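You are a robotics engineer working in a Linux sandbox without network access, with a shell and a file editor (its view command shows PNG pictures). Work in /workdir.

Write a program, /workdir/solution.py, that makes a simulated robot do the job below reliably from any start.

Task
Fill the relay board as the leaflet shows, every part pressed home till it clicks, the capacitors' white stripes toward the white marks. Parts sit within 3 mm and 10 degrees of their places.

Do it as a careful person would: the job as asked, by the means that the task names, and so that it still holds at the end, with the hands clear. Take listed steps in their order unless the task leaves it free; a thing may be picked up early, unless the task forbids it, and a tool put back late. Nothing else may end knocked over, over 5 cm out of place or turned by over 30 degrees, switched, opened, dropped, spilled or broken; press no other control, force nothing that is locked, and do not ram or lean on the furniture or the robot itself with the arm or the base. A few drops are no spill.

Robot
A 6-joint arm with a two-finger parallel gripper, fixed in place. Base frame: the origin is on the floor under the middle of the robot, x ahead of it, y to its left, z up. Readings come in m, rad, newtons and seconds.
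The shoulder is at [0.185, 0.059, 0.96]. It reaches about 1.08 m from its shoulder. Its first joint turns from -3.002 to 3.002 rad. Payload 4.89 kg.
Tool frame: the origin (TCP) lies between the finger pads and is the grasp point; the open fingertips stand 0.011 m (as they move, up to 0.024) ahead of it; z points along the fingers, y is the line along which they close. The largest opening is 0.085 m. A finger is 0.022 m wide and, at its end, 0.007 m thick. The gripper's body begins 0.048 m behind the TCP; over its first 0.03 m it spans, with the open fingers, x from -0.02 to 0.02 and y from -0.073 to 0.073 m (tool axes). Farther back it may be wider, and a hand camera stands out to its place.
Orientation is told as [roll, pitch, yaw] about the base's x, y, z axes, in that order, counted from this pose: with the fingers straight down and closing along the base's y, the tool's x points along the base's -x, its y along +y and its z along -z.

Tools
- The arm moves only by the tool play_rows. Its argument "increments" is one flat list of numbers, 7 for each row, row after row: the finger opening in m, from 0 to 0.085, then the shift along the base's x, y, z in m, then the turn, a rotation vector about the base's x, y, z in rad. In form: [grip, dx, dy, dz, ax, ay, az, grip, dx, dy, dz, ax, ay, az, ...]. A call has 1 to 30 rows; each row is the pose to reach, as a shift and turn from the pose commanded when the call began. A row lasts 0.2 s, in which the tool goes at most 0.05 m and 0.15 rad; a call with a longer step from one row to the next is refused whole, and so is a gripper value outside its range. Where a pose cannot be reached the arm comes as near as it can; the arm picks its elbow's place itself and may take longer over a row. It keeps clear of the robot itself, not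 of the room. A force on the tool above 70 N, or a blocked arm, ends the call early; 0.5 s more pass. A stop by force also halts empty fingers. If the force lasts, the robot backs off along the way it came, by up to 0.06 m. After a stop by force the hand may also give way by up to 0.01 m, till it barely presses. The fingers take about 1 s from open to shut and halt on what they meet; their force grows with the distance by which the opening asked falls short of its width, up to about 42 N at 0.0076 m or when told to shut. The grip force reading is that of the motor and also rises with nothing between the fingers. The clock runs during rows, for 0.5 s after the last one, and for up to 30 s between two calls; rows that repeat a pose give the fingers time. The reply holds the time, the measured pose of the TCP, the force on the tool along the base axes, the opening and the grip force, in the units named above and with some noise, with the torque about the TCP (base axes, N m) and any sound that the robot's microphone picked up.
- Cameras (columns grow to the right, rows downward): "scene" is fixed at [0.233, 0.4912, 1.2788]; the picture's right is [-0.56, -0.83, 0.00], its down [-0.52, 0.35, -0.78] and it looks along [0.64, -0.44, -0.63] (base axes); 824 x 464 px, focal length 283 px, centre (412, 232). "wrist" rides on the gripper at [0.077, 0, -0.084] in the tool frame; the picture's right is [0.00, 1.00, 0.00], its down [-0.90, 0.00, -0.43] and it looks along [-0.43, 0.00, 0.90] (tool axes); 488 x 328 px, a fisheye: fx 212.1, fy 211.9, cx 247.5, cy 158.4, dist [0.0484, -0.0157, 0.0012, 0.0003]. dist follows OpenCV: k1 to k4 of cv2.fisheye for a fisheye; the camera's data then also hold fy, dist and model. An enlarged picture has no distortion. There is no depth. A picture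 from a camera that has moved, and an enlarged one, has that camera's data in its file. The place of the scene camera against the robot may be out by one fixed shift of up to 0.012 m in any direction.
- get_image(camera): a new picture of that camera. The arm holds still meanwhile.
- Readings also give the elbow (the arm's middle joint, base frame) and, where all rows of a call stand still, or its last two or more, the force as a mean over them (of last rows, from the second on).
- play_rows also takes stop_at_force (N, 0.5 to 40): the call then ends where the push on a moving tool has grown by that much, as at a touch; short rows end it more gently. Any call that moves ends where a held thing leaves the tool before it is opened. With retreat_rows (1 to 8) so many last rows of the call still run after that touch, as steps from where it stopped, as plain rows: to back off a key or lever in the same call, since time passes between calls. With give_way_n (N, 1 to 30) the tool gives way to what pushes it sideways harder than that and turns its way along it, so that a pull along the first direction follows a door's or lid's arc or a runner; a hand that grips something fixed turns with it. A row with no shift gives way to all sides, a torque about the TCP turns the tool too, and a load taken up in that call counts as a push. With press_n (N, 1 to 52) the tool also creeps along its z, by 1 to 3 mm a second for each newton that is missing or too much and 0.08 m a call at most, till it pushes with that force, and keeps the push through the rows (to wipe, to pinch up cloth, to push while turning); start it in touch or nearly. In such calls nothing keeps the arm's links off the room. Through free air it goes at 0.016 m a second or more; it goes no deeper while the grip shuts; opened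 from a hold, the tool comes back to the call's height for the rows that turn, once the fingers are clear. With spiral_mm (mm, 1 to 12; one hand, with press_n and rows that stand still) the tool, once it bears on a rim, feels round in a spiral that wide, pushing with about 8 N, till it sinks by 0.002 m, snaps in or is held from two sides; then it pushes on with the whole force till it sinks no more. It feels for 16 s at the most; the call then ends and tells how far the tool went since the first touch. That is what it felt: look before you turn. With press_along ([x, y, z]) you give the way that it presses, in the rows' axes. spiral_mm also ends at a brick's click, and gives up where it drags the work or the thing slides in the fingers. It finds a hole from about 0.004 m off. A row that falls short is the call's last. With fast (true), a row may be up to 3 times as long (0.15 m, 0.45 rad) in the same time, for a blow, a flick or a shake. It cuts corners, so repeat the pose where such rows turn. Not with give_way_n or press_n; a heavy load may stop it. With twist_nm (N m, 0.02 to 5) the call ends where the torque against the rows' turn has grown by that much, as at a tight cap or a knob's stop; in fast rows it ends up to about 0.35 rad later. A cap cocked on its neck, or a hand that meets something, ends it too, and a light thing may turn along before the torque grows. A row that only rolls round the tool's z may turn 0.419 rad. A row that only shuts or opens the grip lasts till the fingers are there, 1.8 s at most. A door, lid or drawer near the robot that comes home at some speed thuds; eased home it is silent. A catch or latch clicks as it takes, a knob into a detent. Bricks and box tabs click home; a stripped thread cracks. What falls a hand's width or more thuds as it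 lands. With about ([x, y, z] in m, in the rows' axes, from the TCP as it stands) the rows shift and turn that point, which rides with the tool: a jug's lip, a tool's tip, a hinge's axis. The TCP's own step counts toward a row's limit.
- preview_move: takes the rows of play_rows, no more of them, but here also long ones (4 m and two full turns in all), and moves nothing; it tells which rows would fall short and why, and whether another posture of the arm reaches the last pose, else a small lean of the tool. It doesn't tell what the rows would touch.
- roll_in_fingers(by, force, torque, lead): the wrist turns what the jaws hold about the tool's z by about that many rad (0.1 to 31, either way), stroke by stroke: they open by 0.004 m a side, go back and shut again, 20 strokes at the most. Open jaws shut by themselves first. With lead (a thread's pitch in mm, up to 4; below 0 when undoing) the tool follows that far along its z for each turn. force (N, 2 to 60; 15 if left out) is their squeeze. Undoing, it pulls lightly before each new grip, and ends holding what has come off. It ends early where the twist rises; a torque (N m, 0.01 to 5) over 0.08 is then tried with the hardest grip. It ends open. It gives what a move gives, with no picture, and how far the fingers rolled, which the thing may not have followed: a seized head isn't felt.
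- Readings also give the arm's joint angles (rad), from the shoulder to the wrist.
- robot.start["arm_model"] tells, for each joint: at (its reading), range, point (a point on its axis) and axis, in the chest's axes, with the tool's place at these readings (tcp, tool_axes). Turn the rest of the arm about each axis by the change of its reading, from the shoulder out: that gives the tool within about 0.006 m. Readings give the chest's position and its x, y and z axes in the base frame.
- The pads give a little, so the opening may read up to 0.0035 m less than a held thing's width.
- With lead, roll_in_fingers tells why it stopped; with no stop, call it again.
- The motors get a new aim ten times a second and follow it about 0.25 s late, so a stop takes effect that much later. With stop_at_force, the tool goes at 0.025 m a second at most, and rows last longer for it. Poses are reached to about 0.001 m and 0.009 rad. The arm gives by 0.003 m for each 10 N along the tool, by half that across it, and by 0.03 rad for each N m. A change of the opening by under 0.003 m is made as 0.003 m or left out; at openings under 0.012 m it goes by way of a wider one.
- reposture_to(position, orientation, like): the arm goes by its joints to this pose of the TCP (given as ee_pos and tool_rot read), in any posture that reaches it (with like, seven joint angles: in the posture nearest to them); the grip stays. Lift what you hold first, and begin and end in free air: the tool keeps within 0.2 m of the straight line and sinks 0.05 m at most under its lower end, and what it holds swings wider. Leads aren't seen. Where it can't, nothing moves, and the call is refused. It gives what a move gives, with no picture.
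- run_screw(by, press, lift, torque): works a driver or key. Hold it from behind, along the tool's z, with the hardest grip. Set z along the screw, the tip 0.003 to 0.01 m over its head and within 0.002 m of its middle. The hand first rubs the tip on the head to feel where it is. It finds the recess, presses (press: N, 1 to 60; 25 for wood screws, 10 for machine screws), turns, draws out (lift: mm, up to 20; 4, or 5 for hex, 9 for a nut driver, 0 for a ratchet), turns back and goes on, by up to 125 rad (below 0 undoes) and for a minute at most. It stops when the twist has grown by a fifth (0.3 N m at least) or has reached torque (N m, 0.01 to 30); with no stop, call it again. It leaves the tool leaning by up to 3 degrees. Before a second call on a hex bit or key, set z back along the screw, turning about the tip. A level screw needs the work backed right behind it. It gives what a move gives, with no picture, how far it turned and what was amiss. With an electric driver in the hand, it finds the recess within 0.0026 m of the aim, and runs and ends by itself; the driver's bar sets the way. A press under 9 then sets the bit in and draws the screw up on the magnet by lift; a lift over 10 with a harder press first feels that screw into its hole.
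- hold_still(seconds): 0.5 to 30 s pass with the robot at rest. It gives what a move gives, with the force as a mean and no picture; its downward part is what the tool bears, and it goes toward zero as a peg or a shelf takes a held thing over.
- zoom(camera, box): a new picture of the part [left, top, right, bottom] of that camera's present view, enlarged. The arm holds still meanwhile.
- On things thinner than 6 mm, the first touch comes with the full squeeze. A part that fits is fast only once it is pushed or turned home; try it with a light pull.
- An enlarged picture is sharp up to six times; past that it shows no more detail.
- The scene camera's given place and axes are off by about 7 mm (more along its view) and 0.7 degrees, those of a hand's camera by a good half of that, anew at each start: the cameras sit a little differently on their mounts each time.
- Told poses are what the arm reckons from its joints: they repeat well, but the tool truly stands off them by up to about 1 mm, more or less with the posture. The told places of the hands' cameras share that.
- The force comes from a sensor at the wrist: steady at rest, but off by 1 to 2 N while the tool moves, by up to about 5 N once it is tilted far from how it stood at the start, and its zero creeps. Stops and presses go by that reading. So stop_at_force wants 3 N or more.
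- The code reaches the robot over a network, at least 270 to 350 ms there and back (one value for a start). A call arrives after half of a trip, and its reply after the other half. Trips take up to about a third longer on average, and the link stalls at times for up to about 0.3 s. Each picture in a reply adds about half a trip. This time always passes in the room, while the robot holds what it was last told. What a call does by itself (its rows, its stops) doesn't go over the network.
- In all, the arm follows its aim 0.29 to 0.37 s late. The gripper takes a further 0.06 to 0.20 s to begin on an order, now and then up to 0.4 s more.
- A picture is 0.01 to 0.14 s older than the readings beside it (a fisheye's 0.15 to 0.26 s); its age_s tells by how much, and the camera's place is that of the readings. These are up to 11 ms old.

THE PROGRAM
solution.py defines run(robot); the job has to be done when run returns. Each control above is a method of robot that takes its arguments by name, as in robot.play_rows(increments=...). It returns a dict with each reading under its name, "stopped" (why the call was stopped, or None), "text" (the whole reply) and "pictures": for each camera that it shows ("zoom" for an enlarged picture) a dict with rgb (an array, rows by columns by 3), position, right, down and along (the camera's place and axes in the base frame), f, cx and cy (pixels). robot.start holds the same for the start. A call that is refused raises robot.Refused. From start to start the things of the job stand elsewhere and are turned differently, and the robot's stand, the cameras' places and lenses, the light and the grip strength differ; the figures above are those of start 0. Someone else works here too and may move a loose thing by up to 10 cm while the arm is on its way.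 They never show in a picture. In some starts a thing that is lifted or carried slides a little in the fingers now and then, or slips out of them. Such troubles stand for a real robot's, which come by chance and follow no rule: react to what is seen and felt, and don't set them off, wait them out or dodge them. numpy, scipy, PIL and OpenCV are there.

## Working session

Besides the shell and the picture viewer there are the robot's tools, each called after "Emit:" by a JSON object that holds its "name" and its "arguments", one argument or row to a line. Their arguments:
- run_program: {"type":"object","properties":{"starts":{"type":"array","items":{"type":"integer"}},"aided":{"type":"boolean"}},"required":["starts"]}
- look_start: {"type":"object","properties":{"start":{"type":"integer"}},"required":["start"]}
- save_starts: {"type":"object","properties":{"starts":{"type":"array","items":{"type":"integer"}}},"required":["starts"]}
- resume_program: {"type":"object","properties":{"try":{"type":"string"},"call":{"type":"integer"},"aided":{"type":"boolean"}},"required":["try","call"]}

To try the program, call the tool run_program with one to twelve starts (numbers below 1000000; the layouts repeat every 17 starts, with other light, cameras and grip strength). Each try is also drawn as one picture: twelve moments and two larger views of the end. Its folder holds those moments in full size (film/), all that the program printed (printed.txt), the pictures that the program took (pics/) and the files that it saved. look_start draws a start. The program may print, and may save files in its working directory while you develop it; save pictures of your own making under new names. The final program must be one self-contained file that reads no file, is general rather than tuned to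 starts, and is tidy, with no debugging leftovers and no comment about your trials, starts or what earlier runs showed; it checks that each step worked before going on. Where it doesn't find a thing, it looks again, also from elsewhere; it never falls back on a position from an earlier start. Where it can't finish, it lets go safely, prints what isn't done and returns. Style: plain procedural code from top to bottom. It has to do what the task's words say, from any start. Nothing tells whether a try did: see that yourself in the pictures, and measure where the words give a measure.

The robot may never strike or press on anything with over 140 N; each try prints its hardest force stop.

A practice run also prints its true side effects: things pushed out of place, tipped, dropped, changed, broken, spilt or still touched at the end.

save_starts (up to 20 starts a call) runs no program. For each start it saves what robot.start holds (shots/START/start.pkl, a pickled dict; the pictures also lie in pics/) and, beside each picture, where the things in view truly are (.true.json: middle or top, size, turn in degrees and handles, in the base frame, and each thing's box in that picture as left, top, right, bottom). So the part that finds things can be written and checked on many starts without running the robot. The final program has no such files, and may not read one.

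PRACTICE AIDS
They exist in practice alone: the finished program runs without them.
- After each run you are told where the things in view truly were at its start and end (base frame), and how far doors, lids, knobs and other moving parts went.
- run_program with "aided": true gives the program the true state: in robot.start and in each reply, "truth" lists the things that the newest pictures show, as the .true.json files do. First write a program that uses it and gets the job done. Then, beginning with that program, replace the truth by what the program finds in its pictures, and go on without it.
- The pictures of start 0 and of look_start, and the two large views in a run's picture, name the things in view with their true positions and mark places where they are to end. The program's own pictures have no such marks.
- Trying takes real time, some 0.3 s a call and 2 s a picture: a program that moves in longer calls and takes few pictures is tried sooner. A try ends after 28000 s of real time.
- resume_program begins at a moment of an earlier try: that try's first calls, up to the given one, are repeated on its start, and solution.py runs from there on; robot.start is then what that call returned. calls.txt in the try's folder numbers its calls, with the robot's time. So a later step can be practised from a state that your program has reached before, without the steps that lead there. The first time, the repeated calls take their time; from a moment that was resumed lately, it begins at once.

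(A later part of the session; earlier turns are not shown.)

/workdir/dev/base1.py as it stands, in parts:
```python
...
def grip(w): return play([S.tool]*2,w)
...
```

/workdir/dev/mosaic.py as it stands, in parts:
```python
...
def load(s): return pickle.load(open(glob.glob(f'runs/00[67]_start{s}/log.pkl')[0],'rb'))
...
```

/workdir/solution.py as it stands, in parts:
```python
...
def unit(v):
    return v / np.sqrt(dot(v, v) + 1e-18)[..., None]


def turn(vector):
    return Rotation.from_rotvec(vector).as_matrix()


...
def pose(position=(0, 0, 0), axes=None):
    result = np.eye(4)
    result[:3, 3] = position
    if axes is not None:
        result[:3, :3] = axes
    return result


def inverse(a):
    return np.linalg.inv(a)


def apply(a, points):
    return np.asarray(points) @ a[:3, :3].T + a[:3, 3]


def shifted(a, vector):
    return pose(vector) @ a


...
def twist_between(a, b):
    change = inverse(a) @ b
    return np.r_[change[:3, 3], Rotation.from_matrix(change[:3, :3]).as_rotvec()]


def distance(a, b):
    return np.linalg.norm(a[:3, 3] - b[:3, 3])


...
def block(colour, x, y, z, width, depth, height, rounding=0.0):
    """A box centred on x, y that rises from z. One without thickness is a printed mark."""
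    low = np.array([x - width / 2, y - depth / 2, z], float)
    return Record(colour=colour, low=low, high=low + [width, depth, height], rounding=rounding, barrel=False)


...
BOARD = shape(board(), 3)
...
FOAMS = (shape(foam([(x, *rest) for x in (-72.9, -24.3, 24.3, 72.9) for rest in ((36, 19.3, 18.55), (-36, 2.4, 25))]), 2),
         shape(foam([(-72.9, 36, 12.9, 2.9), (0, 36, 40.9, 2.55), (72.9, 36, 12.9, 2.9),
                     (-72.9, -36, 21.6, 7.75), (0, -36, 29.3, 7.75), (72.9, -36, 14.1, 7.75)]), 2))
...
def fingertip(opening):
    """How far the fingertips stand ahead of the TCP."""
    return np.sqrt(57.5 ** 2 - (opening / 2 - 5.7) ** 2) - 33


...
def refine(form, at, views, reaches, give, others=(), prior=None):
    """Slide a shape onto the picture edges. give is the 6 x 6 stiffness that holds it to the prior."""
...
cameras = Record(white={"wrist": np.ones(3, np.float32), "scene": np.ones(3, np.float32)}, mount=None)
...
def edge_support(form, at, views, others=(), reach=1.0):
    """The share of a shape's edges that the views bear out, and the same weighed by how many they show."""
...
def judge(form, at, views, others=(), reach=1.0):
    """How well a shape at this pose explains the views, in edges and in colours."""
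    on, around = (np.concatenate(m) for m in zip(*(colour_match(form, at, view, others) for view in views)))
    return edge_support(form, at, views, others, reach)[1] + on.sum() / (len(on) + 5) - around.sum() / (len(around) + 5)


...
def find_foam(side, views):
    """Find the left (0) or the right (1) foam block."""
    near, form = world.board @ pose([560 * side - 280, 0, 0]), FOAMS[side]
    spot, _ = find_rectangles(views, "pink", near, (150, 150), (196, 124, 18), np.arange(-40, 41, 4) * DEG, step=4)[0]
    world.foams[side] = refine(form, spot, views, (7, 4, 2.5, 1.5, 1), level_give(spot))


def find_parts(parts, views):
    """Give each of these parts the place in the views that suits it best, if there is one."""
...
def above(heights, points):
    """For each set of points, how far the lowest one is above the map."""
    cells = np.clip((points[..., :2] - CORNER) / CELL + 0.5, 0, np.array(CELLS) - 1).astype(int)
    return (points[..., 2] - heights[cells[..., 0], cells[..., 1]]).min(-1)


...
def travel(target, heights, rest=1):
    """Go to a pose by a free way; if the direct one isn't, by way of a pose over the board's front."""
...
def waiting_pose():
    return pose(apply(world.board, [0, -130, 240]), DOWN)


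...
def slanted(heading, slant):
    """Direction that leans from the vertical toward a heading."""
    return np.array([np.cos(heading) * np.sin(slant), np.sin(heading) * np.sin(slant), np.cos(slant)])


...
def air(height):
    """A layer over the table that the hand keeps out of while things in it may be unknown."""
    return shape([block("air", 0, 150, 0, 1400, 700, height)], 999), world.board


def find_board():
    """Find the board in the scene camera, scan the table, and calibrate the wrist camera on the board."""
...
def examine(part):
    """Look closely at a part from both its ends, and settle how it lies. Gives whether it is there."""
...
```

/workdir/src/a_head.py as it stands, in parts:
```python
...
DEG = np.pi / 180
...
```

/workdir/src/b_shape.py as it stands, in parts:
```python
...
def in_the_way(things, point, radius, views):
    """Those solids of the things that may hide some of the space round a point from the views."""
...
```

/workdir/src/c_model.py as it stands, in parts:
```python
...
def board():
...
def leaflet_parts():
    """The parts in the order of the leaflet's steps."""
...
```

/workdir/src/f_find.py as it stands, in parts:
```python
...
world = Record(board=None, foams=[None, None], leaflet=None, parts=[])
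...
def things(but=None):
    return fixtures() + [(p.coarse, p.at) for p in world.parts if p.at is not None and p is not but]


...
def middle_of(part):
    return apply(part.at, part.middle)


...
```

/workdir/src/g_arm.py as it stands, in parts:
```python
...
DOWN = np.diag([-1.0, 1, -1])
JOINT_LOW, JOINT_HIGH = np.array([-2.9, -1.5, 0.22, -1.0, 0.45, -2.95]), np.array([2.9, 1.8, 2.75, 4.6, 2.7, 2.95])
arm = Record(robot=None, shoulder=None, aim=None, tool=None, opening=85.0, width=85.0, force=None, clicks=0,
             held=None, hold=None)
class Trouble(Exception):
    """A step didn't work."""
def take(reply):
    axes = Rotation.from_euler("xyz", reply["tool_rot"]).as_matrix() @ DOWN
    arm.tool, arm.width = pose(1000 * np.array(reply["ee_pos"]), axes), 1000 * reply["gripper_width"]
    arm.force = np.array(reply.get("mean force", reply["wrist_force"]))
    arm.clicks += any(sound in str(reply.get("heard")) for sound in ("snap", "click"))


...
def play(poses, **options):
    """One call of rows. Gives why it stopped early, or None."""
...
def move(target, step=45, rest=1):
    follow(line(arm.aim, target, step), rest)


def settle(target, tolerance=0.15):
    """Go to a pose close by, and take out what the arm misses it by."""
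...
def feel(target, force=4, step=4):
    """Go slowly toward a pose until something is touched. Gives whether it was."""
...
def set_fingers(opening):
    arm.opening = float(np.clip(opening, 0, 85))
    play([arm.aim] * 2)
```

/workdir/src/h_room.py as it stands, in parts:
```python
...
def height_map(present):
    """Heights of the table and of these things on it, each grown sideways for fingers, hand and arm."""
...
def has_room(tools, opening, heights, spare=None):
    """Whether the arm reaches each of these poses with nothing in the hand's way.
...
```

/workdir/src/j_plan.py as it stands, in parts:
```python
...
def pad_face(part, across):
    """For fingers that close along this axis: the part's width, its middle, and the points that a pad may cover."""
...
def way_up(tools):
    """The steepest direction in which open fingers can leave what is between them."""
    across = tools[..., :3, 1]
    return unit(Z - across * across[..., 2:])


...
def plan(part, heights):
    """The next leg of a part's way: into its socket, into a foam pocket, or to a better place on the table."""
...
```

```bash
cd /workdir && cat > dev/t15.py <<'E'
# planner over all layouts, with surveyed poses
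from t4 import *
def note(*a,**k): pass
def desc(part,kind,leg):
    g=leg.grip; lean=np.arccos(-g[2,2])/DEG
    return kind[0]+(f'{lean:.0f}' if kind!='table' else ('L' if abs(g[2,1])>.5 else ''))+('c' if g[2,0]<-.1 and kind!='table' else '')+('!' if leg.opening-leg.width<8 else '')
for s in map(int,sys.argv[1:]):
    world.board,world.leaflet,world.foams,ats=pickle.load(open(f'dev/world{s}.pkl','rb')); world.parts=leaflet_parts(); t0=time.time(); out=[]
    for p,at in zip(world.parts,ats): p.at=at
    for p in world.parts:
        o=[]; t1=time.time()
        if p.at is None: out.append('none'); continue
        for k in range(4):
            kind,leg=plan(p,height_map(things(but=p)))
            if kind is None: o.append('FAIL:'+p.name); p.at=world.board@p.socket; break
            o.append(desc(p,kind,leg)); p.at=leg.goal
            if kind=='socket': break
        out.append('>'.join(o)+(f'({time.time()-t1:.0f}s)' if time.time()-t1>4 else ''))
    print(s,' '.join(out),f'{time.time()-t0:.0f}s',flush=True)
E
export OMP_NUM_THREADS=1 OPENBLAS_NUM_THREADS=1; (python3 dev/t15.py 0 1 2 3 4 5 6 7 8 > v/o1.txt 2>&1 &  python3 dev/t15.py 9 10 11 12 13 14 15 16 > v/o2.txt 2>&1; wait); cat v/o1.txt v/o2.txt
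```

```text
0 s50 s50 t>s50(15s) s50c t>s50 tL>s50 s50 t>s50 s0 tL>s50(5s) t>s50(18s) s55 p55>s0(8s) s15 s0 tL>s40c s40c s55 56s
1 s50 t>s50(7s) s50 t>s50(16s) s50 s40c s55 s55 s0 s50 s50 s55 t>p50>s0(17s) s0 s0 t>s40c s40c s50 49s
2 s50 t>s50(6s) s55 s55 s50c s55 t>s50 t>s50 s0 t>s50(12s) tL!>s50 s50 t>s55 s45 s15 t>s40c(4s) t>s50(4s) s55 39s
3 t>s50(6s) s50 tL>s50 s50 s50 t>s50 s40c s50 s0 s50 s50 FAIL:capacitor(5s) p55>s0(12s) s0 s0 s50c tL>s50 t>s50 37s
4 s50 s55 t>s50(8s) tL>s50 FAIL:yellow fuse s55 s45c s50 s15c tL>s50 tL>s50(4s) s55 p55>s0(7s) s0 s0 s40c t>s40c(13s) s40c 41s
5 tL>s50 s50 tL>s50 s50 FAIL:yellow fuse t>s50 s55 s50 s0 t>s50(11s) s55 s50 p55>s0 s0 s0 s40c s30c t>s40c 31s
6 s50 t>s50 s55 s50 tL>s50 tL>s50 s40c t>s50 FAIL:fuse cover t>s50(7s) s50 s55 p55>s0(4s) s0 s0 tL>s45 s30c t>s40c(7s) 32s
7 s50 s55 s55 s55 s55 t>s50 s55 s50 s0 t>s50(11s) s50 s50 s35c s45 s0 t>s40c(5s) s50 s50 24s
8 s50 s50 s50 s50 s45c s55 tL>s50 t>s50(4s) s0 t>s50(7s) t>s50(9s) s55 s30c s0 s15 t>s40c(5s) s50 s45 30s
9 s55 t>s50(15s) tL>s50(5s) tL>s50(4s) s55 tL>s50 s55 s55 s30 t>s50(10s) s50 tL>s40c t>p50>s0(20s) s0 s0 FAIL:2-way plug s40c s40c 64s
10 s55 s50 s40c s50 t>s50 t!>s50 s50 t>s50 s0 s50 s40c! s55 p55>s0(13s) s0 s0 tL>s40c s30c s40c 24s
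11 s50 s55 t>s50(11s) s50 s55 s55 s55 t!>s50 s15 s50 s55 t>s50 p40c>s0 s0 s0 s40c t>s40c s40c 27s
12 s50 s50 t>s50(9s) s55 s50c t>s50 s50 tL>s50 s0 t>s50(19s) s35c! s50 t>p50>s0(11s) s0 s0 t>s40c t>s40c s55c 53s
13 t>s50(7s) t>s50(9s) t>s50(6s) tL>s50 s40c s50 tL>s55 s50 s0 t>s50(13s) s50 t>s50(9s) p55>s0(7s) s0 s0 t>s40c s30c t>s40c 63s
14 s55 tL>s50(5s) tL>s50 t>s50 s55 s50 s50 tL!>s50 s15c s50 s50 s55 p50c>s0 s0 s0 s40c t>s40c(5s) t>s40c 29s
15 t>s50(10s) tL>s50 s50 t>s50(5s) s50 t>s50 t>s50 s40c s0 s50 s50 t>s50(7s) t>p55>s0(13s) s0 s0 s40c s40c s50c 47s
16 s50 t>s50 s45c s50 s55 FAIL:green fuse s55 t>s50 s0 s50 s50 t>s50 p55>s0(5s) s0 s0 s40c t>s50 t>s45(4s) 25s
```

```bash
cd /workdir && python3 - <<'E'
import pickle
st=pickle.load(open('shots/0/start.pkl','rb'))
for j in st['arm_model']['joints'] if isinstance(st['arm_model'],dict) and 'joints' in st['arm_model'] else [st['arm_model']]: print(j)
print([k for k in st])
E
cat runs/008_start0/printed.txt | cut -c1-260 | head -50
```

```text
{'at': [-1.13062, 0.01134, 0.0, 1.90642, 1.91812, 1.5708, -1.13045], 'range': [[-2.96706, 2.96706], [-1.65806, 1.95477], [0.0, 0.0], [0.03491, 2.86234], [-1.15192, 4.76475], [-2.96706, 2.96706], [-3.05433, 3.05433]], 'point': [[0.06, 0.0, 0.0], [0.1848, 0.0588, 0.0], [0.1848, 0.0588, 0.0], [0.0684, -0.0014, 0.425], [0.2255, -0.3349, 0.2917], [0.3403, -0.2808, 0.2917], [0.383, -0.3713, 0.1917]], 'axis': [[0.0, 0.0, 1.0], [0.9047, 0.426, 0.0], [0.0, 0.0, 0.0], [0.9047, 0.426, 0.0], [-0.9047, -0.426, 0.0], [-0.426, 0.9047, -0.0003], [0.0001, -0.0003, -1.0]], 'slides': [False, False, False, False, False, False, False], 'tcp': [0.383, -0.3714, 0.0497], 'tool_axes': [[-1.0, 0.0002, -0.0001], [0.0002, 1.0, -0.0003], [0.0001, -0.0003, -1.0]]}
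['stopped', 'text', 't', 'ee_pos', 'tool_rot', 'wrist_force', 'wrist_torque', 'gripper_width', 'finger_force', 'joint angles', 'elbow', 'chest position', 'chest axes', 'pictures', 'arm_model']
[at pick] t=15.0 p=[ 0.09 -0.35 -0.25] F=[-0.2 -1.2  0.5] T=[0.13 0.05 0.07] w=42.8 ff=0 stop=None {"joints allow a turn about the tool's z of": [2.618, -3.316]}
[gripped] t=16.7 p=[-0.01 -0.45 -0.15] F=[-0.2 -1.   1.6] T=[0.1  0.08 0.06] w=29.2 ff=42 stop=None {'mean force': [-0.34, -1.14, 1.1], "joints allow a turn about the tool's z of": [2.618, -3.316]}
t: 16.7
ee_pos: [0.4807, 0.4534, 0.766]
tool_rot: [0.0, -0.789, 0.253]
wrist_force: [-0.2, -1.0, 1.6]
mean force: [-0.34, -1.14, 1.1]
wrist_torque: [0.1, 0.08, 0.06]
gripper_width: 0.0292
finger_force: 41.9
joint angles: [0.735, 0.808, 0.0, 2.122, 3.66, 1.904, 0.353]
elbow: [0.2842, 0.2111, 1.2528]
joints allow a turn about the tool's z of: [2.618, -3.316]
chest position: [-0.0, -0.0, 0.9599]
chest axes: [[1.0, 0.0, 0.0], [0.0, 1.0, 0.0], [0.0, 0.0, 1.0]]
[lifted] t=18.9 p=[-0.21 -0.05 40.15] F=[ 0.1 -0.9 -0.2] T=[0.1  0.04 0.04] w=29.2 ff=41 stop=None {"joints allow a turn about the tool's z of": [2.618, -3.316]}
[hover] t=27.7 p=[ 0.15  0.21 16.55] F=[1.2 1.5 2. ] T=[ 0.09  0.09 -0.12] w=29.2 ff=42 stop=None {"joints allow a turn about the tool's z of": [4.189, -1.745]}
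stopped stopped in row 5: the force on the tool changed by as much as was asked; the commanded pose now lies on the row's line, as far along as the tool got
[touch] t=30.5 p=[ 0.05  0.31 12.25] F=[1.7 1.6 2.4] T=[ 0.04  0.08 -0.12] w=29.2 ff=42 stop=stopped in row 5: the force on the tool changed by as much as was asked; the commanded pose now lies on the row's line, as far along as the tool got {"joints allow a t
t: 30.5
ee_pos: [0.6505, 0.1181, 0.8087]
tool_rot: [0.002, 0.78, 1.576]
wrist_force: [1.7, 1.6, 2.4]
wrist_torque: [0.04, 0.08, -0.12]
gripper_width: 0.0292
finger_force: 42.2
joint angles: [0.25, 0.698, 0.0, 1.676, 2.136, 2.321, -1.232]
elbow: [0.3231, 0.074, 1.2857]
joints allow a turn about the tool's z of: [4.189, -1.745]
chest position: [-0.0, -0.0, 0.9599]
chest axes: [[1.0, 0.0, 0.0], [0.0, 1.0, 0.0], [0.0, 0.0, 1.0]]
stopped in row 5: the force on the tool changed by as much as was asked; the commanded pose now lies on the row's line, as far along as the tool got
[open] t=32.5 p=[-0.05  0.31 12.25] F=[1.3 1.6 1.7] T=[ 0.06  0.11 -0.14] w=39.9 ff=0 stop=None {'mean force': [1.23, 1.62, 1.78], "joints allow a turn about the tool's z of": [4.189, -1.745]}
[over] t=40.3 p=[-0.35  0.36 15.18] F=[0.3 0.3 0.4] T=[-0.03  0.05  0.02] w=0.0 ff=33 stop=None {"joints allow a turn about the tool's z of": [2.967, -2.967]}
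[ptouch] t=43.9 p=[ 0.65  0.06 -7.82] F=[0.2 0.1 0.6] T=[-0.01  0.04  0.  ] w=0.0 ff=33 stop=None {"joints allow a turn about the tool's z of": [2.967, -2.967]}
[push] t=45.4 p=[ 0.55 -0.14 -9.72] F=[ 0.6 -0.3  0.6] T=[0.04 0.09 0.02] w=0.0 ff=33 stop=None {'mean force': [0.73, -0.28, 0.55], "joints allow a turn about the tool's z of": [2.967, -2.967]}
[push] t=47.0 p=[  0.45  -0.14 -11.42] F=[ 0.6 -0.1  0.4] T=[0.02 0.11 0.03] w=0.0 ff=34 stop=None {'mean force': [0.75, -0.07, 0.34], "joints allow a turn about the tool's z of": [2.967, -2.967]}
[push] t=48.6 p=[  0.65  -0.04 -12.32] F=[0.7 0.1 0.2] T=[-0.01  0.11  0.02] w=0.0 ff=33 stop=None {'mean force': [0.67, -0.05, 0.17], "joints allow a turn about the tool's z of": [2.967, -2.967]}
[push] t=50.2 p=[  0.65  -0.24 -14.32] F=[0.5 0.5 0.3] T=[-0.06  0.07  0.02] w=0.0 ff=33 stop=None {'mean force': [0.45, 0.33, 0.2], "joints allow a turn about the tool's z of": [2.967, -2.967]}
[push] t=51.8 p=[  0.55  -0.04 -15.42] F=[0.3 0.6 0. ] T=[-0.09  0.04  0.01] w=0.0 ff=33 stop=None {'mean force': [0.5, 0.5, 0.13], "joints allow a turn about the tool's z of": [2.967, -2.967]}
[push] t=53.3 p=[  0.55  -0.04 -17.42] F=[0.4 0.5 0.7] T=[-0.07  0.04  0.01] w=0.0 ff=33 stop=None {'mean force': [0.27, 0.09, 0.63], "joints allow a turn about the tool's z of": [2.967, -2.967]}
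[push] t=54.9 p=[  0.65  -0.04 -17.62] F=[0.7 0.3 2.9] T=[-0.02  0.04  0.  ] w=0.0 ff=33 stop=None {'mean force': [0.39, 0.29, 2.57], "joints allow a turn about the tool's z of": [2.967, -2.967]}
[push] t=56.5 p=[  0.65  -0.24 -17.72] F=[-1.2 -0.3  7.8] T=[0.02 0.11 0.06] w=0.0 ff=33 stop=None {'mean force': [-0.57, 0.07, 7.09], "joints allow a turn about the tool's z of": [2.967, -2.967]}
t: 56.5
ee_pos: [0.6511, 0.0959, 0.7967]
tool_rot: [0.002, -0.002, -0.002]
wrist_force: [-1.2, -0.3, 7.8]
mean force: [-0.57, 0.07, 7.09]
wrist_torque: [0.02, 0.11, 0.06]
gripper_width: 0.0
```

```bash
cd /workdir && sed -i 's/np.array(\[-2.9, -1.5, 0.22, -1.0, 0.45, -2.95\]), np.array(\[2.9, 1.8, 2.75, 4.6, 2.7, 2.95\])/np.array([-2.9, -1.5, 0.22, -1.0, 0.45, -2.9]), np.array([2.9, 1.8, 2.75, 4.6, 2.7, 2.9])/' src/g_arm.py && cat > src/k_handle.py <<'E'
# ---------------------------------------------------------------- picking up and setting down

PROBES = ((0, 0), (0.9, 0), (-0.9, 0), (1.8, 0), (-1.8, 0), (0, 0.8), (0, -0.8), (2.7, 0), (-2.7, 0))


def clear_heights():
    return height_map([*things(but=arm.held), air(45)])


def between_pads(hold, part):
    """The pose in the tool's frame that closing pads give to a part: centred, and square to them."""
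    across = hold[1, :3]
    if part.barrel and abs(across[2]) < 0.5:
        true = unit(across * (X + Y))
    else:
        true = np.sign(across) * (abs(across) == abs(across).max())
    middle = pad_face(part, true)[1]
    squared = pose(axes=hold[:3, :3] @ turn(np.cross(true, across)))
    return shifted(squared, apply(hold, middle) * (X + Z) - apply(squared, middle))


def way_out(part, heights):
    """The shortest level shift after which nothing is above the held part."""
    shifts = np.array([far * slanted(a * DEG, np.pi / 2) for far in (0, 4, 8, 12, 17, 23) for a in range(0, 360, 15)])
    free = above(heights[0], apply(part.at, part.skin) + shifts[:, None]) > -3
    free &= has_room(np.array([shifted(arm.aim, s + 1.5 * Z) for s in shifts]), arm.width, heights)
    return shifts[free.argmax()]


def pick_up(part, leg, heights):
    arm.opening = leg.opening
    back = way_up(part.at @ leg.grip)
    travel(shifted(part.at @ leg.grip, 45 * back), height_map([*things(), air(40)]), rest=3)
    view = picture(middle_of(part), 45)
    others = in_the_way(things(but=part), middle_of(part), part.form.radius + 5, [view])
    seen = refine(part.form, part.at, [view], (2.1, 1.4, 1, 0.7), np.diag([3.0] * 3 + [3000] * 3), others)
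    score = judge(part.form, seen, [view], others)
    note("before grip", score, twist_between(part.at, seen) * [1, 1, 1, 57, 57, 57], at=seen)  #DBG
    if score < 0.4:
        part.examined = False
        raise Trouble("it is no longer where it was")
    part.at = seen
    target = part.at @ leg.grip
    move(shifted(target, 36 * back), 15)
    target = shifted(target, arm.aim[:3, 3] - arm.tool[:3, 3])
    if feel(target, 5):
        note("touched", arm.tool[2, 3] - target[2, 3], arm.force)  #DBG
        if distance(arm.aim, target) > 3:
            part.examined = False
            raise Trouble("a finger came down on something")
        move(shifted(arm.aim, 1.2 * back))
    set_fingers(0)
    note("gripped", leg.width, arm.width, arm.force, twist_between(part.at @ leg.grip, arm.tool) * [1, 1, 1, 57, 57, 57])  #DBG
    if not -4.5 < arm.width - leg.width < 2.5:
        part.examined = False
        raise Trouble("the fingers didn't close on it")
    arm.held, arm.hold = part, between_pads(inverse(arm.tool) @ part.at, part)
    out = way_out(part, heights)
    if out.any():
        note("way out", out)  #DBG
        feel(shifted(arm.aim, out + 0.5 * Z), 8)
    move(shifted(arm.aim, 25 * Z), 10, 0)


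def let_go(opening):
    """Open the fingers, and draw them off upward."""
    if arm.held:
        arm.held.at, arm.held = arm.tool @ arm.hold, None
    set_fingers(opening)
    move(shifted(arm.aim, 45 * way_up(arm.aim)), 15, 0)


def hold_give():
    """Stiffness of a held part against leaving its pose: it can slide and turn between the pads."""
    across = np.outer(arm.hold[1, :3], arm.hold[1, :3])
    tight = 3e4 * (np.eye(3) - across) + 50 * across
    if arm.held.barrel:
        tight[2], tight[:, 2], tight[2, 2] = 0, 0, 50
    return np.block([[0.3 * np.eye(3) + 2 * across, 0 * across], [0 * across, tight]])


def check_hold(view):
    """Fit the held part to a view; it may have turned between the pads."""
    part, pads = arm.held, fingertip(arm.width) * Z - 8 * Z
    starts = [arm.tool @ pose(pads, turn(Y * a * DEG)) @ pose(-pads) @ arm.hold for a in (0, -6, 6)]
    fits = [refine(part.form, at, [view], (2.5, 1.6, 1, 0.6, 0.4), hold_give()) for at in starts]
    scores = [judge(part.form, at, [view], reach=0.6) for at in fits]
    hold = inverse(arm.tool) @ fits[np.argmax(scores)]
    note("hold", np.array(scores), twist_between(arm.hold, hold) * [1, 1, 1, 57, 57, 57], at=arm.tool @ hold)  #DBG
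    arm.hold = hold
    return max(scores)


def check_host(form, at, view):
    """Fit the board or a foam block to a view taken from close above it."""
    others = [*((p.coarse, p.at) for p in world.parts if p.at is not None and p is not arm.held
                and distance(p.at, arm.tool) < 200), (arm.held.coarse, arm.tool @ arm.hold)]
    seen = refine(form, at, [view], (2, 1.4, 1, 0.7, 0.5), np.diag([0.5] * 3 + [3e5, 3e5, 2e4]), others)
    note("host", edge_support(form, seen, [view], others, 0.6)[0], twist_between(at, seen) * [1, 1, 1, 1000, 1000, 1000], at=seen)  #DBG
    return seen


def gap_to(goal):
    """How far the held part stands above its goal."""
    return (arm.tool @ arm.hold)[2, 3] - goal[2, 3]


def set_in(part, goal, form, host):
    """Bring the held part over its socket or pocket, and feel its pins into the holes. Gives the goal as seen."""
    travel(shifted(goal, (part.depth + 5) * Z) @ inverse(arm.hold), clear_heights(), rest=3)
    check_hold(picture(apply(arm.tool @ arm.hold, part.middle), part.form.radius + 8))
    goal = check_host(form, host, picture(goal[:3, 3], 75)) @ inverse(host) @ goal
    across = unit(arm.tool[:3, 1] * (X + Y))
    for along, aside in PROBES:
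        target = shifted(goal, along * np.cross(across, Z) + aside * across) @ inverse(arm.hold)
        settle(shifted(target, (part.depth + 2) * Z))
        clicks = arm.clicks
        feel(shifted(arm.aim, -(part.depth + 4) * Z), 5, 3)
        note("probe", along, aside, gap_to(goal), arm.force, apply(inverse(goal), (arm.tool @ arm.hold)[:3, 3]), arm.clicks - clicks)  #DBG
        if gap_to(goal) < part.depth - 2.5:
            return goal
        move(shifted(arm.aim, 2.5 * Z), 15, 0)
    raise Trouble("its pins didn't find the holes")


def push_home(part, goal):
    clicks = arm.clicks
    for _ in range(10):
        play([shifted(arm.aim, -1.2 * Z)] * 3)
        note("push", gap_to(goal), arm.force, arm.clicks - clicks)  #DBG
        if arm.force[2] > 34:
            break
    return arm.clicks > clicks


def carry_out(part, kind, leg, heights):
    """Pick a part up and take it to the goal of this leg."""
    pick_up(part, leg, heights)
    if kind == "table":
        travel(shifted(leg.goal, 8 * Z) @ inverse(arm.hold), clear_heights())
        feel(shifted(arm.aim, -11 * Z), 4, 3)
        note("laid", gap_to(leg.goal), arm.force)  #DBG
        let_go(leg.width + 7)
        part.at = leg.goal
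    elif kind == "pocket":
        side = part.pockets[0][0]
        goal = set_in(part, leg.goal, FOAMS[side], world.foams[side])
        let_go(leg.width + 7)
        part.at = goal
    else:
        clicks = arm.clicks
        goal = set_in(part, leg.goal, BOARD, world.board)
        push_home(part, goal)
        picture(goal[:3, 3], 50)  #DBG
        let_go(leg.width + 7)
        part.at, part.home = goal, arm.clicks > clicks


E
cat > src/l_main.py <<'E'
# ---------------------------------------------------------------- the job

def survey():
    views = find_board()
    for side in (0, 1):
        find_foam(side, views)
    for _ in range(2):
        find_parts([part for part in world.parts if part.at is None], views)


def fit_part(part):
    for _ in range(4):
        if not part.examined and not examine(part):
            raise Trouble("it isn't where it was")
        heights = height_map(things(but=part))
        kind, leg = plan(part, heights)
        if leg is None:
            raise Trouble("there is no room for a grip")
        note("LEG", part.name, kind, np.arccos(-leg.grip[2, 2]) / DEG, leg.grip[2, 0] < -0.1, leg.opening - leg.width, leg.merit)  #DBG
        carry_out(part, kind, leg, heights)
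        if kind == "socket":
            return


def run(robot):
    arm.robot = robot
    take(robot.start)
    arm.aim, arm.shoulder = arm.tool, 1000 * np.array(robot.start["chest position"]) + 60 * X
    world.parts = leaflet_parts()
    survey()
    for part in world.parts:
        try:
            fit_part(part)
        except Trouble as trouble:
            note("TROUBLE", part.name, trouble)  #DBG
            let_go(min(85, arm.width + 8))
            part.examined = False
    travel(waiting_pose(), clear_heights())
    print("not done:", [part.name for part in world.parts if not part.home])
E
cat > dev/dbg.py <<'E'


# ---- development only
import pickle as _pk, time as _tm, traceback as _tb
np.set_printoptions(precision=2, suppress=True, linewidth=200, floatmode='fixed')
_D = Record(calls=0, t=0, log=[], views=[], file=None, t0=0)
def note(*a, **k):
    txt = ' '.join(f'{x:.2f}' if isinstance(x, (float, np.floating)) else str(x).replace('  ', ' ').replace('  ', ' ').replace('[ ', '[') for x in a)
    _D.file.write(f'{_D.calls} {txt}\n'); _D.file.flush()
    if k or a[0] == 'LEG':
        _D.log.append(dict(k, txt=txt, call=_D.calls, nviews=len(_D.views), hold=arm.hold, tool=arm.tool, state=_state()))
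def _state():
    return dict(board=world.board, foams=list(world.foams), leaflet=world.leaflet, mount=cameras.mount, white=dict(cameras.white), aim=arm.aim, opening=arm.opening,
                held=next((i for i, p in enumerate(world.parts) if p is arm.held), None), parts=[(p.at, p.examined, p.home) for p in world.parts])
class _Robot:
    def __init__(s, r): s.r = r; s.start = r.start; s.Refused = r.Refused
    def __getattr__(s, name):
        def call(**k):
            _D.calls += 1; r = getattr(s.r, name)(**k); _D.t = r.get('t', _D.t)
            if r.get('heard'): note('heard', r['heard'])
            if r.get('stopped') and 'as much as was asked' not in r['stopped']: note('stopped', r['stopped'][:150])
            return r
        return call
_picture, _run = picture, run
def picture(point, radius):
    v = _picture(point, radius); _D.views.append(dict(call=_D.calls, tool=v.tool, f=v.f, centre=v.centre, width=arm.width)); return v
def run(robot):
    _D.file = open('log.txt', 'w'); _D.t0 = _tm.time(); c0 = _tm.process_time()
    try: _run(_Robot(robot))
    except Exception: print(_tb.format_exc()[-700:])
    finally:
        _pk.dump(dict(log=_D.log, views=_D.views, state=_state()), open('log.pkl', 'wb'))
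        import resource; print(f'sim {_D.t:.0f}s real {_tm.time()-_D.t0:.0f}s cpu {_tm.process_time()-c0:.0f}s calls {_D.calls} mem {resource.getrusage(0).ru_maxrss//1024}')
E
cat > dev/build.sh <<'E'
#!/bin/bash
# build.sh dbg | final
cd /workdir
if [ "$1" = final ]; then cat src/*.py | grep -v '#DBG' > solution.py; else cat src/*.py dev/dbg.py $2 > solution.py; fi
python3 -m py_compile solution.py && rm -rf __pycache__ && wc -l solution.py
E
chmod +x dev/build.sh; dev/build.sh dbg
```

```text
1471 solution.py
```

Emit:
{"name": "run_program", "arguments": {
  "starts": [0,7],
  "aided": true
}}

```text
start 0: the program ran to its end; ended at 1978 s after 982 calls; force stops 0; side effects: none; picture: runs/012_start0/film.png
truly, at the start (base frame, m): orange relay middle [0.572, 0.374, 0.751], turned 124.0 degrees; blue relay middle [0.76, 0.286, 0.751], turned 132.0 degrees; blue relay middle [0.714, 0.492, 0.751], turned -43.0 degrees; orange relay middle [0.777, 0.162, 0.754], turned 0.0 degrees; cream timer module middle [0.762, -0.366, 0.748], turned -153.0 degrees; yellow fuse middle [0.621, 0.442, 0.744], turned 110.0 degrees; green fuse middle [0.896, 0.286, 0.744], turned 54.0 degrees; red fuse middle [0.502, 0.46, 0.744], turned 15.0 degrees; blue fuse middle [0.798, 0.236, 0.744], turned 46.0 degrees; clear fuse cover middle [0.531, 0.268, 0.758], turned -98.0 degrees; purple capacitor middle [0.659, -0.402, 0.752], turned -127.0 degrees; purple capacitor middle [0.788, -0.061, 0.752], turned -105.0 degrees; two-way terminal plug middle [0.876, -0.22, 0.747], turned 64.0 degrees; three-way terminal plug middle [0.531, -0.156, 0.747], turned -3.0 degrees; four-way terminal plug middle [0.829, -0.279, 0.747], turned -116.0 degrees; gold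 heat sink middle [0.797, -0.005, 0.751], turned -4.0 degrees
truly, at the end (base frame, m): orange relay middle [0.717, 0.012, 0.787], turned -90.0 degrees; blue relay middle [0.718, 0.058, 0.787], turned -90.0 degrees; blue relay middle [0.718, 0.104, 0.787], turned -90.0 degrees; orange relay middle [0.718, 0.148, 0.787], turned -90.0 degrees; cream timer module middle [0.718, -0.068, 0.78], turned -90.0 degrees; yellow fuse middle [0.65, 0.141, 0.774], turned 90.0 degrees; green fuse middle [0.65, 0.119, 0.774], turned -90.0 degrees; red fuse middle [0.65, 0.097, 0.773], turned -90.0 degrees; blue fuse middle [0.65, 0.075, 0.774], turned -90.0 degrees; clear fuse cover middle [0.65, 0.108, 0.778], turned 90.0 degrees; purple capacitor middle [0.649, -0.029, 0.787], turned -88.0 degrees; purple capacitor middle [0.683, -0.07, 0.769], turned -32.0 degrees; two-way terminal plug middle [0.583, 0.148, 0.771], turned 90.0 degrees; three-way terminal plug middle [0.568, 0.097, 0.766], turned 93.0 degrees; four-way terminal plug middle [0.598, 0.038, 0.767], turned 90.0 degrees; gold heat sink middle [0.65, -0.087, 0.776], turned -91.0 degrees
not done: ['orange relay', 'blue relay', 'blue relay', 'orange relay', 'heat sink', 'capacitor', 'capacitor', 'red knob', '3-way plug', '4-way plug']
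sim 1978s real 2179s cpu 118s calls 982 mem 335

start 7: the program ran to its end; ended at 2185 s after 1083 calls; force stops 0; side effects: none; picture: runs/012_start7/film.png
truly, at the start (base frame, m): orange relay middle [0.729, -0.006, 0.753], turned 0.0 degrees; blue relay middle [0.707, 0.173, 0.751], turned 119.0 degrees; blue relay middle [0.739, 0.416, 0.751], turned -118.0 degrees; orange relay middle [0.655, 0.146, 0.757], turned 135.0 degrees; cream timer module middle [0.585, -0.484, 0.748], turned 141.0 degrees; yellow fuse middle [0.743, 0.248, 0.744], turned -19.0 degrees; green fuse middle [0.751, 0.079, 0.744], turned -42.0 degrees; red fuse middle [0.433, 0.089, 0.744], turned -47.0 degrees; blue fuse middle [0.793, 0.383, 0.744], turned -26.0 degrees; clear fuse cover middle [0.477, 0.24, 0.758], turned -107.0 degrees; purple capacitor middle [0.484, -0.292, 0.752], turned 170.0 degrees; purple capacitor middle [0.799, -0.41, 0.752], turned -68.0 degrees; two-way terminal plug middle [0.779, -0.334, 0.747], turned 116.0 degrees; three-way terminal plug middle [0.534, -0.203, 0.747], turned -154.0 degrees; four-way terminal plug middle [0.701, -0.412, 0.747], turned 2.0 degrees; gold heat sink middle [0.728, -0.209, 0.751], turned 164.0 degrees
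truly, at the end (base frame, m): orange relay middle [0.667, 0.097, 0.787], turned -90.0 degrees; blue relay middle [0.667, 0.054, 0.787], turned -90.0 degrees; blue relay middle [0.667, 0.008, 0.787], turned -90.0 degrees; orange relay middle [0.668, -0.046, 0.787], turned -90.0 degrees; cream timer module middle [0.645, -0.12, 0.765], turned -89.0 degrees; yellow fuse middle [0.6, 0.091, 0.777], turned 90.0 degrees; green fuse middle [0.6, 0.069, 0.773], turned -90.0 degrees; red fuse middle [0.6, 0.047, 0.774], turned -90.0 degrees; blue fuse middle [0.6, 0.025, 0.774], turned -90.0 degrees; clear fuse cover middle [0.6, 0.058, 0.778], turned 90.0 degrees; purple capacitor middle [0.641, -0.079, 0.769], turned -90.0 degrees; purple capacitor middle [0.599, -0.03, 0.787], turned -93.0 degrees; two-way terminal plug middle [0.551, 0.104, 0.766], turned 97.0 degrees; three-way terminal plug middle [0.482, 0.051, 0.752], turned 67.0 degrees; four-way terminal plug middle [0.519, -0.013, 0.767], turned 92.0 degrees; gold heat sink middle [0.6, -0.137, 0.775], turned -90.0 degrees
not done: ['orange relay', 'blue relay', 'blue relay', 'orange relay', 'yellow fuse', 'capacitor', 'capacitor', 'timer', '2-way plug', '3-way plug', '4-way plug']
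sim 2184s real 2389s cpu 118s calls 1083 mem 453
```

```bash
cd /workdir; grep -v settle runs/012_start0/log.txt | head -120; grep settle runs/012_start0/log.txt | head -24
```

```text
36 examine orange relay 2 1.21 0.20
36 LEG orange relay socket 55.00 False 12.00 -0.02
39 before grip 1.19 [0.23 -0.25 -0.06 0.16 -0.22 -0.16]
42 gripped 27.90 27.90 [0.56 -1.67 0.13] [0.00 -0.07 -0.22 0.16 -0.22 -0.11]
46 hold [0.61 0.70 0.60] [-0.07 -0.11 -0.61 0.02 -0.96 -0.01]
47 host 0.56 [-0.65 -0.41 0.30 -0.10 0.14 0.82]
52 probe 0 0 6.59 [1.30 -4.40 -0.90] [-0.17 0.11 6.59] 0
58 probe 0.90 0 7.19 [1.70 -3.60 -0.40] [1.53 0.04 7.19] 0
64 probe -0.90 0 6.79 [2.20 -5.40 -0.90] [-0.67 -0.04 6.79] 0
70 probe 1.80 0 6.20 [2.00 -4.20 -0.50] [1.00 0.08 6.20] 0
76 probe -1.80 0 7.11 [1.60 -5.60 -0.40] [-0.77 0.15 7.11] 0
82 probe 0 0.80 8.05 [0.70 -4.70 -0.80] [-0.66 0.05 8.05] 0
88 probe 0 -0.80 8.24 [2.00 -4.90 -1.00] [0.17 0.16 8.24] 0
94 probe 2.70 0 6.54 [1.60 -3.70 -0.60] [1.27 0.12 6.54] 0
100 probe -2.70 0 7.77 [1.70 -5.10 -0.20] [-2.13 0.06 7.77] 0
101 TROUBLE orange relay its pins didn't find the holes
107 examine blue relay 2 1.26 0.19
107 LEG blue relay socket 50.00 False 12.00 0.36
110 before grip 1.20 [-0.30 -0.05 0.33 0.06 -0.35 -0.06]
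113 gripped 27.90 27.90 [1.99 -3.04 -0.25] [-0.23 0.10 -0.29 -0.27 0.09 0.36]
117 hold [1.04 1.04 1.03] [0.37 -0.20 -0.04 0.05 -0.51 0.00]
118 host 0.56 [-0.59 -0.31 0.05 -0.37 0.30 -0.41]
123 probe 0 0 7.29 [1.70 -4.30 -0.80] [0.61 -0.10 7.29] 0
129 probe 0.90 0 8.48 [0.80 -4.40 -1.10] [1.24 -0.09 8.48] 0
135 probe -0.90 0 6.77 [1.30 -3.90 0.10] [-0.24 0.13 6.77] 0
141 probe 1.80 0 8.42 [1.50 -4.30 -0.30] [2.65 0.48 8.42] 0
147 probe -1.80 0 8.49 [1.50 -4.30 -0.10] [-1.59 0.37 8.49] 0
153 probe 0 0.80 7.16 [0.70 -3.90 -0.60] [-0.13 0.04 7.16] 0
159 probe 0 -0.80 8.55 [2.30 -4.30 -0.40] [0.18 -0.15 8.55] 0
165 probe 2.70 0 8.46 [1.90 -3.70 -0.10] [3.39 -0.04 8.46] 0
170 probe -2.70 0 8.36 [1.80 -4.60 0.30] [-2.91 0.15 8.36] 0
171 TROUBLE blue relay its pins didn't find the holes
177 examine blue relay 2 1.20 0.15
177 LEG blue relay socket 55.00 False 12.00 0.30
179 before grip 1.03 [-0.37 -0.23 -0.12 -0.17 0.09 0.04]
182 gripped 27.90 27.90 [0.95 0.97 2.03] [-0.16 0.00 -0.45 -0.14 0.03 -0.11]
186 hold [1.07 1.07 1.03] [0.29 -0.13 0.06 0.01 0.23 -0.00]
187 host 0.54 [-0.31 -0.10 0.11 0.12 -0.01 2.04]
192 probe 0 0 7.33 [1.40 -4.70 0.00] [0.28 0.04 7.33] 0
198 probe 0.90 0 7.05 [1.50 -4.00 -0.80] [0.86 0.03 7.05] 0
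204 probe -0.90 0 8.99 [2.30 -3.60 -0.80] [-1.36 -0.39 8.99] 0
210 probe 1.80 0 8.19 [2.80 -4.10 -0.70] [1.83 0.08 8.18] 0
216 probe -1.80 0 8.23 [1.10 -5.30 -0.10] [-1.32 0.22 8.23] 0
222 probe 0 0.80 8.43 [0.60 -4.60 -0.20] [0.28 0.12 8.43] 0
228 probe 0 -0.80 7.69 [2.80 -4.40 -0.90] [0.73 0.13 7.69] 0
234 probe 2.70 0 8.49 [1.80 -5.00 -0.30] [3.03 -0.09 8.48] 0
240 probe -2.70 0 8.59 [1.50 -5.20 -0.40] [-2.49 -0.38 8.59] 0
241 TROUBLE blue relay its pins didn't find the holes
247 examine orange relay 2 1.24 0.16
247 LEG orange relay socket 50.00 False 12.00 0.36
249 before grip 1.17 [-0.17 -0.17 -0.09 -0.11 0.42 0.08]
252 gripped 27.90 27.90 [0.14 0.03 1.66] [0.21 -0.60 0.38 -0.01 -0.10 0.21]
256 hold [0.64 0.42 0.54] [-0.40 -0.23 0.31 0.03 -0.24 0.01]
257 host 0.53 [-0.40 -0.05 0.12 -0.21 -0.08 -0.11]
262 probe 0 0 7.08 [1.50 -4.50 -0.20] [0.76 -0.08 7.08] 0
268 probe 0.90 0 8.68 [1.40 -4.50 -0.70] [0.77 -0.19 8.68] 0
274 probe -0.90 0 6.94 [1.10 -4.60 0.50] [-0.46 0.09 6.94] 0
280 probe 1.80 0 7.81 [0.50 -3.50 -0.10] [1.39 -0.02 7.81] 0
286 probe -1.80 0 7.51 [1.60 -5.10 -0.10] [-0.81 -0.07 7.52] 0
292 probe 0 0.80 8.81 [0.30 -4.30 -0.20] [0.50 0.00 8.81] 0
298 probe 0 -0.80 8.98 [3.10 -4.60 -0.60] [0.35 -0.37 8.98] 0
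304 probe 2.70 0 8.47 [1.30 -4.30 0.40] [2.86 1.25 8.47] 0
310 probe -2.70 0 8.57 [1.60 -4.60 0.20] [-2.22 -0.71 8.57] 0
311 TROUBLE orange relay its pins didn't find the holes
318 examine yellow fuse 2 1.37 0.39
318 LEG yellow fuse table 85.00 False 12.00 0.60
320 before grip 1.27 [-0.20 -0.41 0.28 -0.06 0.12 0.01]
323 gripped 29.00 29.20 [0.74 -0.44 0.70] [0.20 0.35 -0.02 0.19 0.09 -0.04]
326 laid 1.19 [0.50 -0.50 1.90]
328 LEG yellow fuse socket 50.00 False 12.00 -0.21
330 before grip 1.11 [0.86 0.29 -0.65 -0.11 0.70 -0.01]
333 gripped 29.00 29.20 [-0.10 -1.58 0.87] [0.24 -0.01 -0.23 -0.03 -0.01 -0.33]
336 hold [0.59 0.59 0.55] [-0.01 -0.16 -0.93 -0.00 -0.98 -0.01]
337 host 0.62 [0.19 0.22 0.21 0.83 0.20 0.84]
342 probe 0 0 6.93 [1.00 0.70 -0.10] [0.26 0.58 6.94] 0
343 push 8.60 [0.37 0.33 6.56] 0
344 push 7.75 [-0.31 -0.02 8.38] 0
345 push 5.90 [0.11 -0.16 6.92] 0
346 push 5.35 [-0.41 -0.05 9.17] 0
347 push 5.10 [-0.74 -0.29 10.42] 0
348 push 4.52 [-1.31 -0.68 12.49] 0
349 push 4.17 [-1.85 -0.91 15.01] 0
350 push 3.82 [-0.76 0.48 15.80] 0
351 heard snap
351 push -0.05 [-0.22 -0.18 12.41] 1
352 push -0.36 [-1.31 -0.65 11.93] 1
360 examine green fuse 2 1.14 0.41
360 LEG green fuse table 90.00 False 6.00 -0.05
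362 before grip 1.21 [0.09 -0.16 0.01 -0.05 -0.21 -0.20]
365 gripped 32.90 32.80 [-0.02 0.23 1.56] [-0.39 -0.40 0.14 -0.17 0.12 0.34]
369 laid 0.00 [0.40 0.50 3.00]
371 LEG green fuse socket 45.00 False 12.00 -0.24
373 before grip 1.11 [-0.22 0.23 0.13 0.14 -0.18 -0.09]
376 gripped 29.00 29.20 [-0.02 -2.47 1.01] [0.09 0.30 -0.19 0.03 -0.14 -0.10]
380 hold [0.62 0.62 0.45] [0.12 -0.07 -0.19 0.00 0.37 -0.01]
381 host 0.68 [-0.29 -0.34 0.30 -0.09 0.28 -0.03]
386 probe 0 0 7.33 [0.80 -4.40 -2.60] [-0.33 0.17 7.33] 0
387 push 7.77 [0.14 -4.31 -0.67] 0
388 push 6.64 [0.48 -4.04 2.99] 0
389 push 6.18 [0.47 -3.57 4.53] 0
390 push 5.98 [0.08 -3.35 5.62] 0
391 push 5.64 [-0.61 -3.09 8.17] 0
392 push 4.99 [-1.04 -3.01 10.55] 0
393 push 4.53 [-1.75 -2.78 12.76] 0
394 push 4.25 [-2.08 -2.54 13.93] 0
395 heard snap
395 push 0.32 [-1.00 -2.59 7.31] 1
396 push 0.09 [-1.77 -3.13 10.46] 1
403 examine red fuse 2 1.46 0.66
403 LEG red fuse socket 35.00 True 12.00 -0.52
407 before grip 1.66 [-0.06 0.38 -0.13 -0.07 0.03 0.03]
410 gripped 29.00 29.20 [0.29 -2.34 1.73] [0.18 -0.29 0.01 0.03 0.07 -0.15]
414 hold [0.86 0.20 0.63] [-0.17 0.17 -2.00 0.00 1.79 -0.01]
415 host 0.57 [0.05 -0.03 -0.08 -0.06 -0.65 -0.35]
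420 probe 0 0 7.38 [1.20 -3.30 -2.80] [0.13 0.20 7.38] 0
421 push 7.89 [0.63 -3.52 -0.61] 0
422 push 7.33 [0.77 -2.94 2.01] 0
423 push 6.87 [0.65 -2.50 4.07] 0
424 push 6.11 [0.20 -2.24 6.51] 0
425 push 5.91 [1.58 -2.93 7.40] 0
48 settle [0.36 0.67 0.06] [4.84 -0.47 2.45]
49 settle [-0.14 -0.13 -0.34] [-3.17 -2.13 -5.03]
50 settle [0.16 -0.33 0.26] [-2.17 -1.56 3.80]
51 settle [-0.14 -0.43 -0.34] [2.81 5.77 -3.47]
54 settle [-0.64 0.17 -0.14] [-2.17 -2.13 2.97]
55 settle [0.26 -0.43 -0.14] [-2.17 -2.13 2.97]
56 settle [0.26 -0.43 -0.04] [-2.17 -2.14 -5.03]
57 settle [0.26 0.97 0.06] [2.84 5.76 4.53]
60 settle [-0.24 0.27 0.16] [-2.17 -2.14 -5.03]
61 settle [-0.54 -0.73 0.16] [-0.17 -1.58 4.80]
62 settle [-0.14 0.17 0.16] [4.81 5.79 -4.48]
63 settle [0.36 -0.33 -0.24] [-0.17 -1.58 3.80]
66 settle [0.15 -0.43 0.16] [-0.17 -2.14 -5.03]
67 settle [0.15 -0.33 0.16] [-0.17 -1.58 3.80]
68 settle [-0.65 0.27 -0.64] [-0.18 -2.70 2.15]
69 settle [0.05 -0.23 0.36] [-0.17 -2.71 -5.85]
72 settle [-0.34 -0.73 -0.54] [-0.18 8.57 3.67]
73 settle [0.16 0.57 0.66] [1.81 -4.41 1.67]
74 settle [-0.14 -0.33 0.16] [-5.16 0.67 -5.90]
75 settle [-0.24 0.07 -0.04] [2.84 2.93 2.40]
78 settle [0.06 -0.54 -0.14] [2.84 2.93 2.40]
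79 settle [0.06 -0.54 -0.04] [-0.19 -4.40 3.67]
80 settle [-0.54 0.66 0.16] [-0.17 -4.40 -5.33]
81 settle [0.66 0.36 -0.04] [-2.18 7.43 2.02]
```

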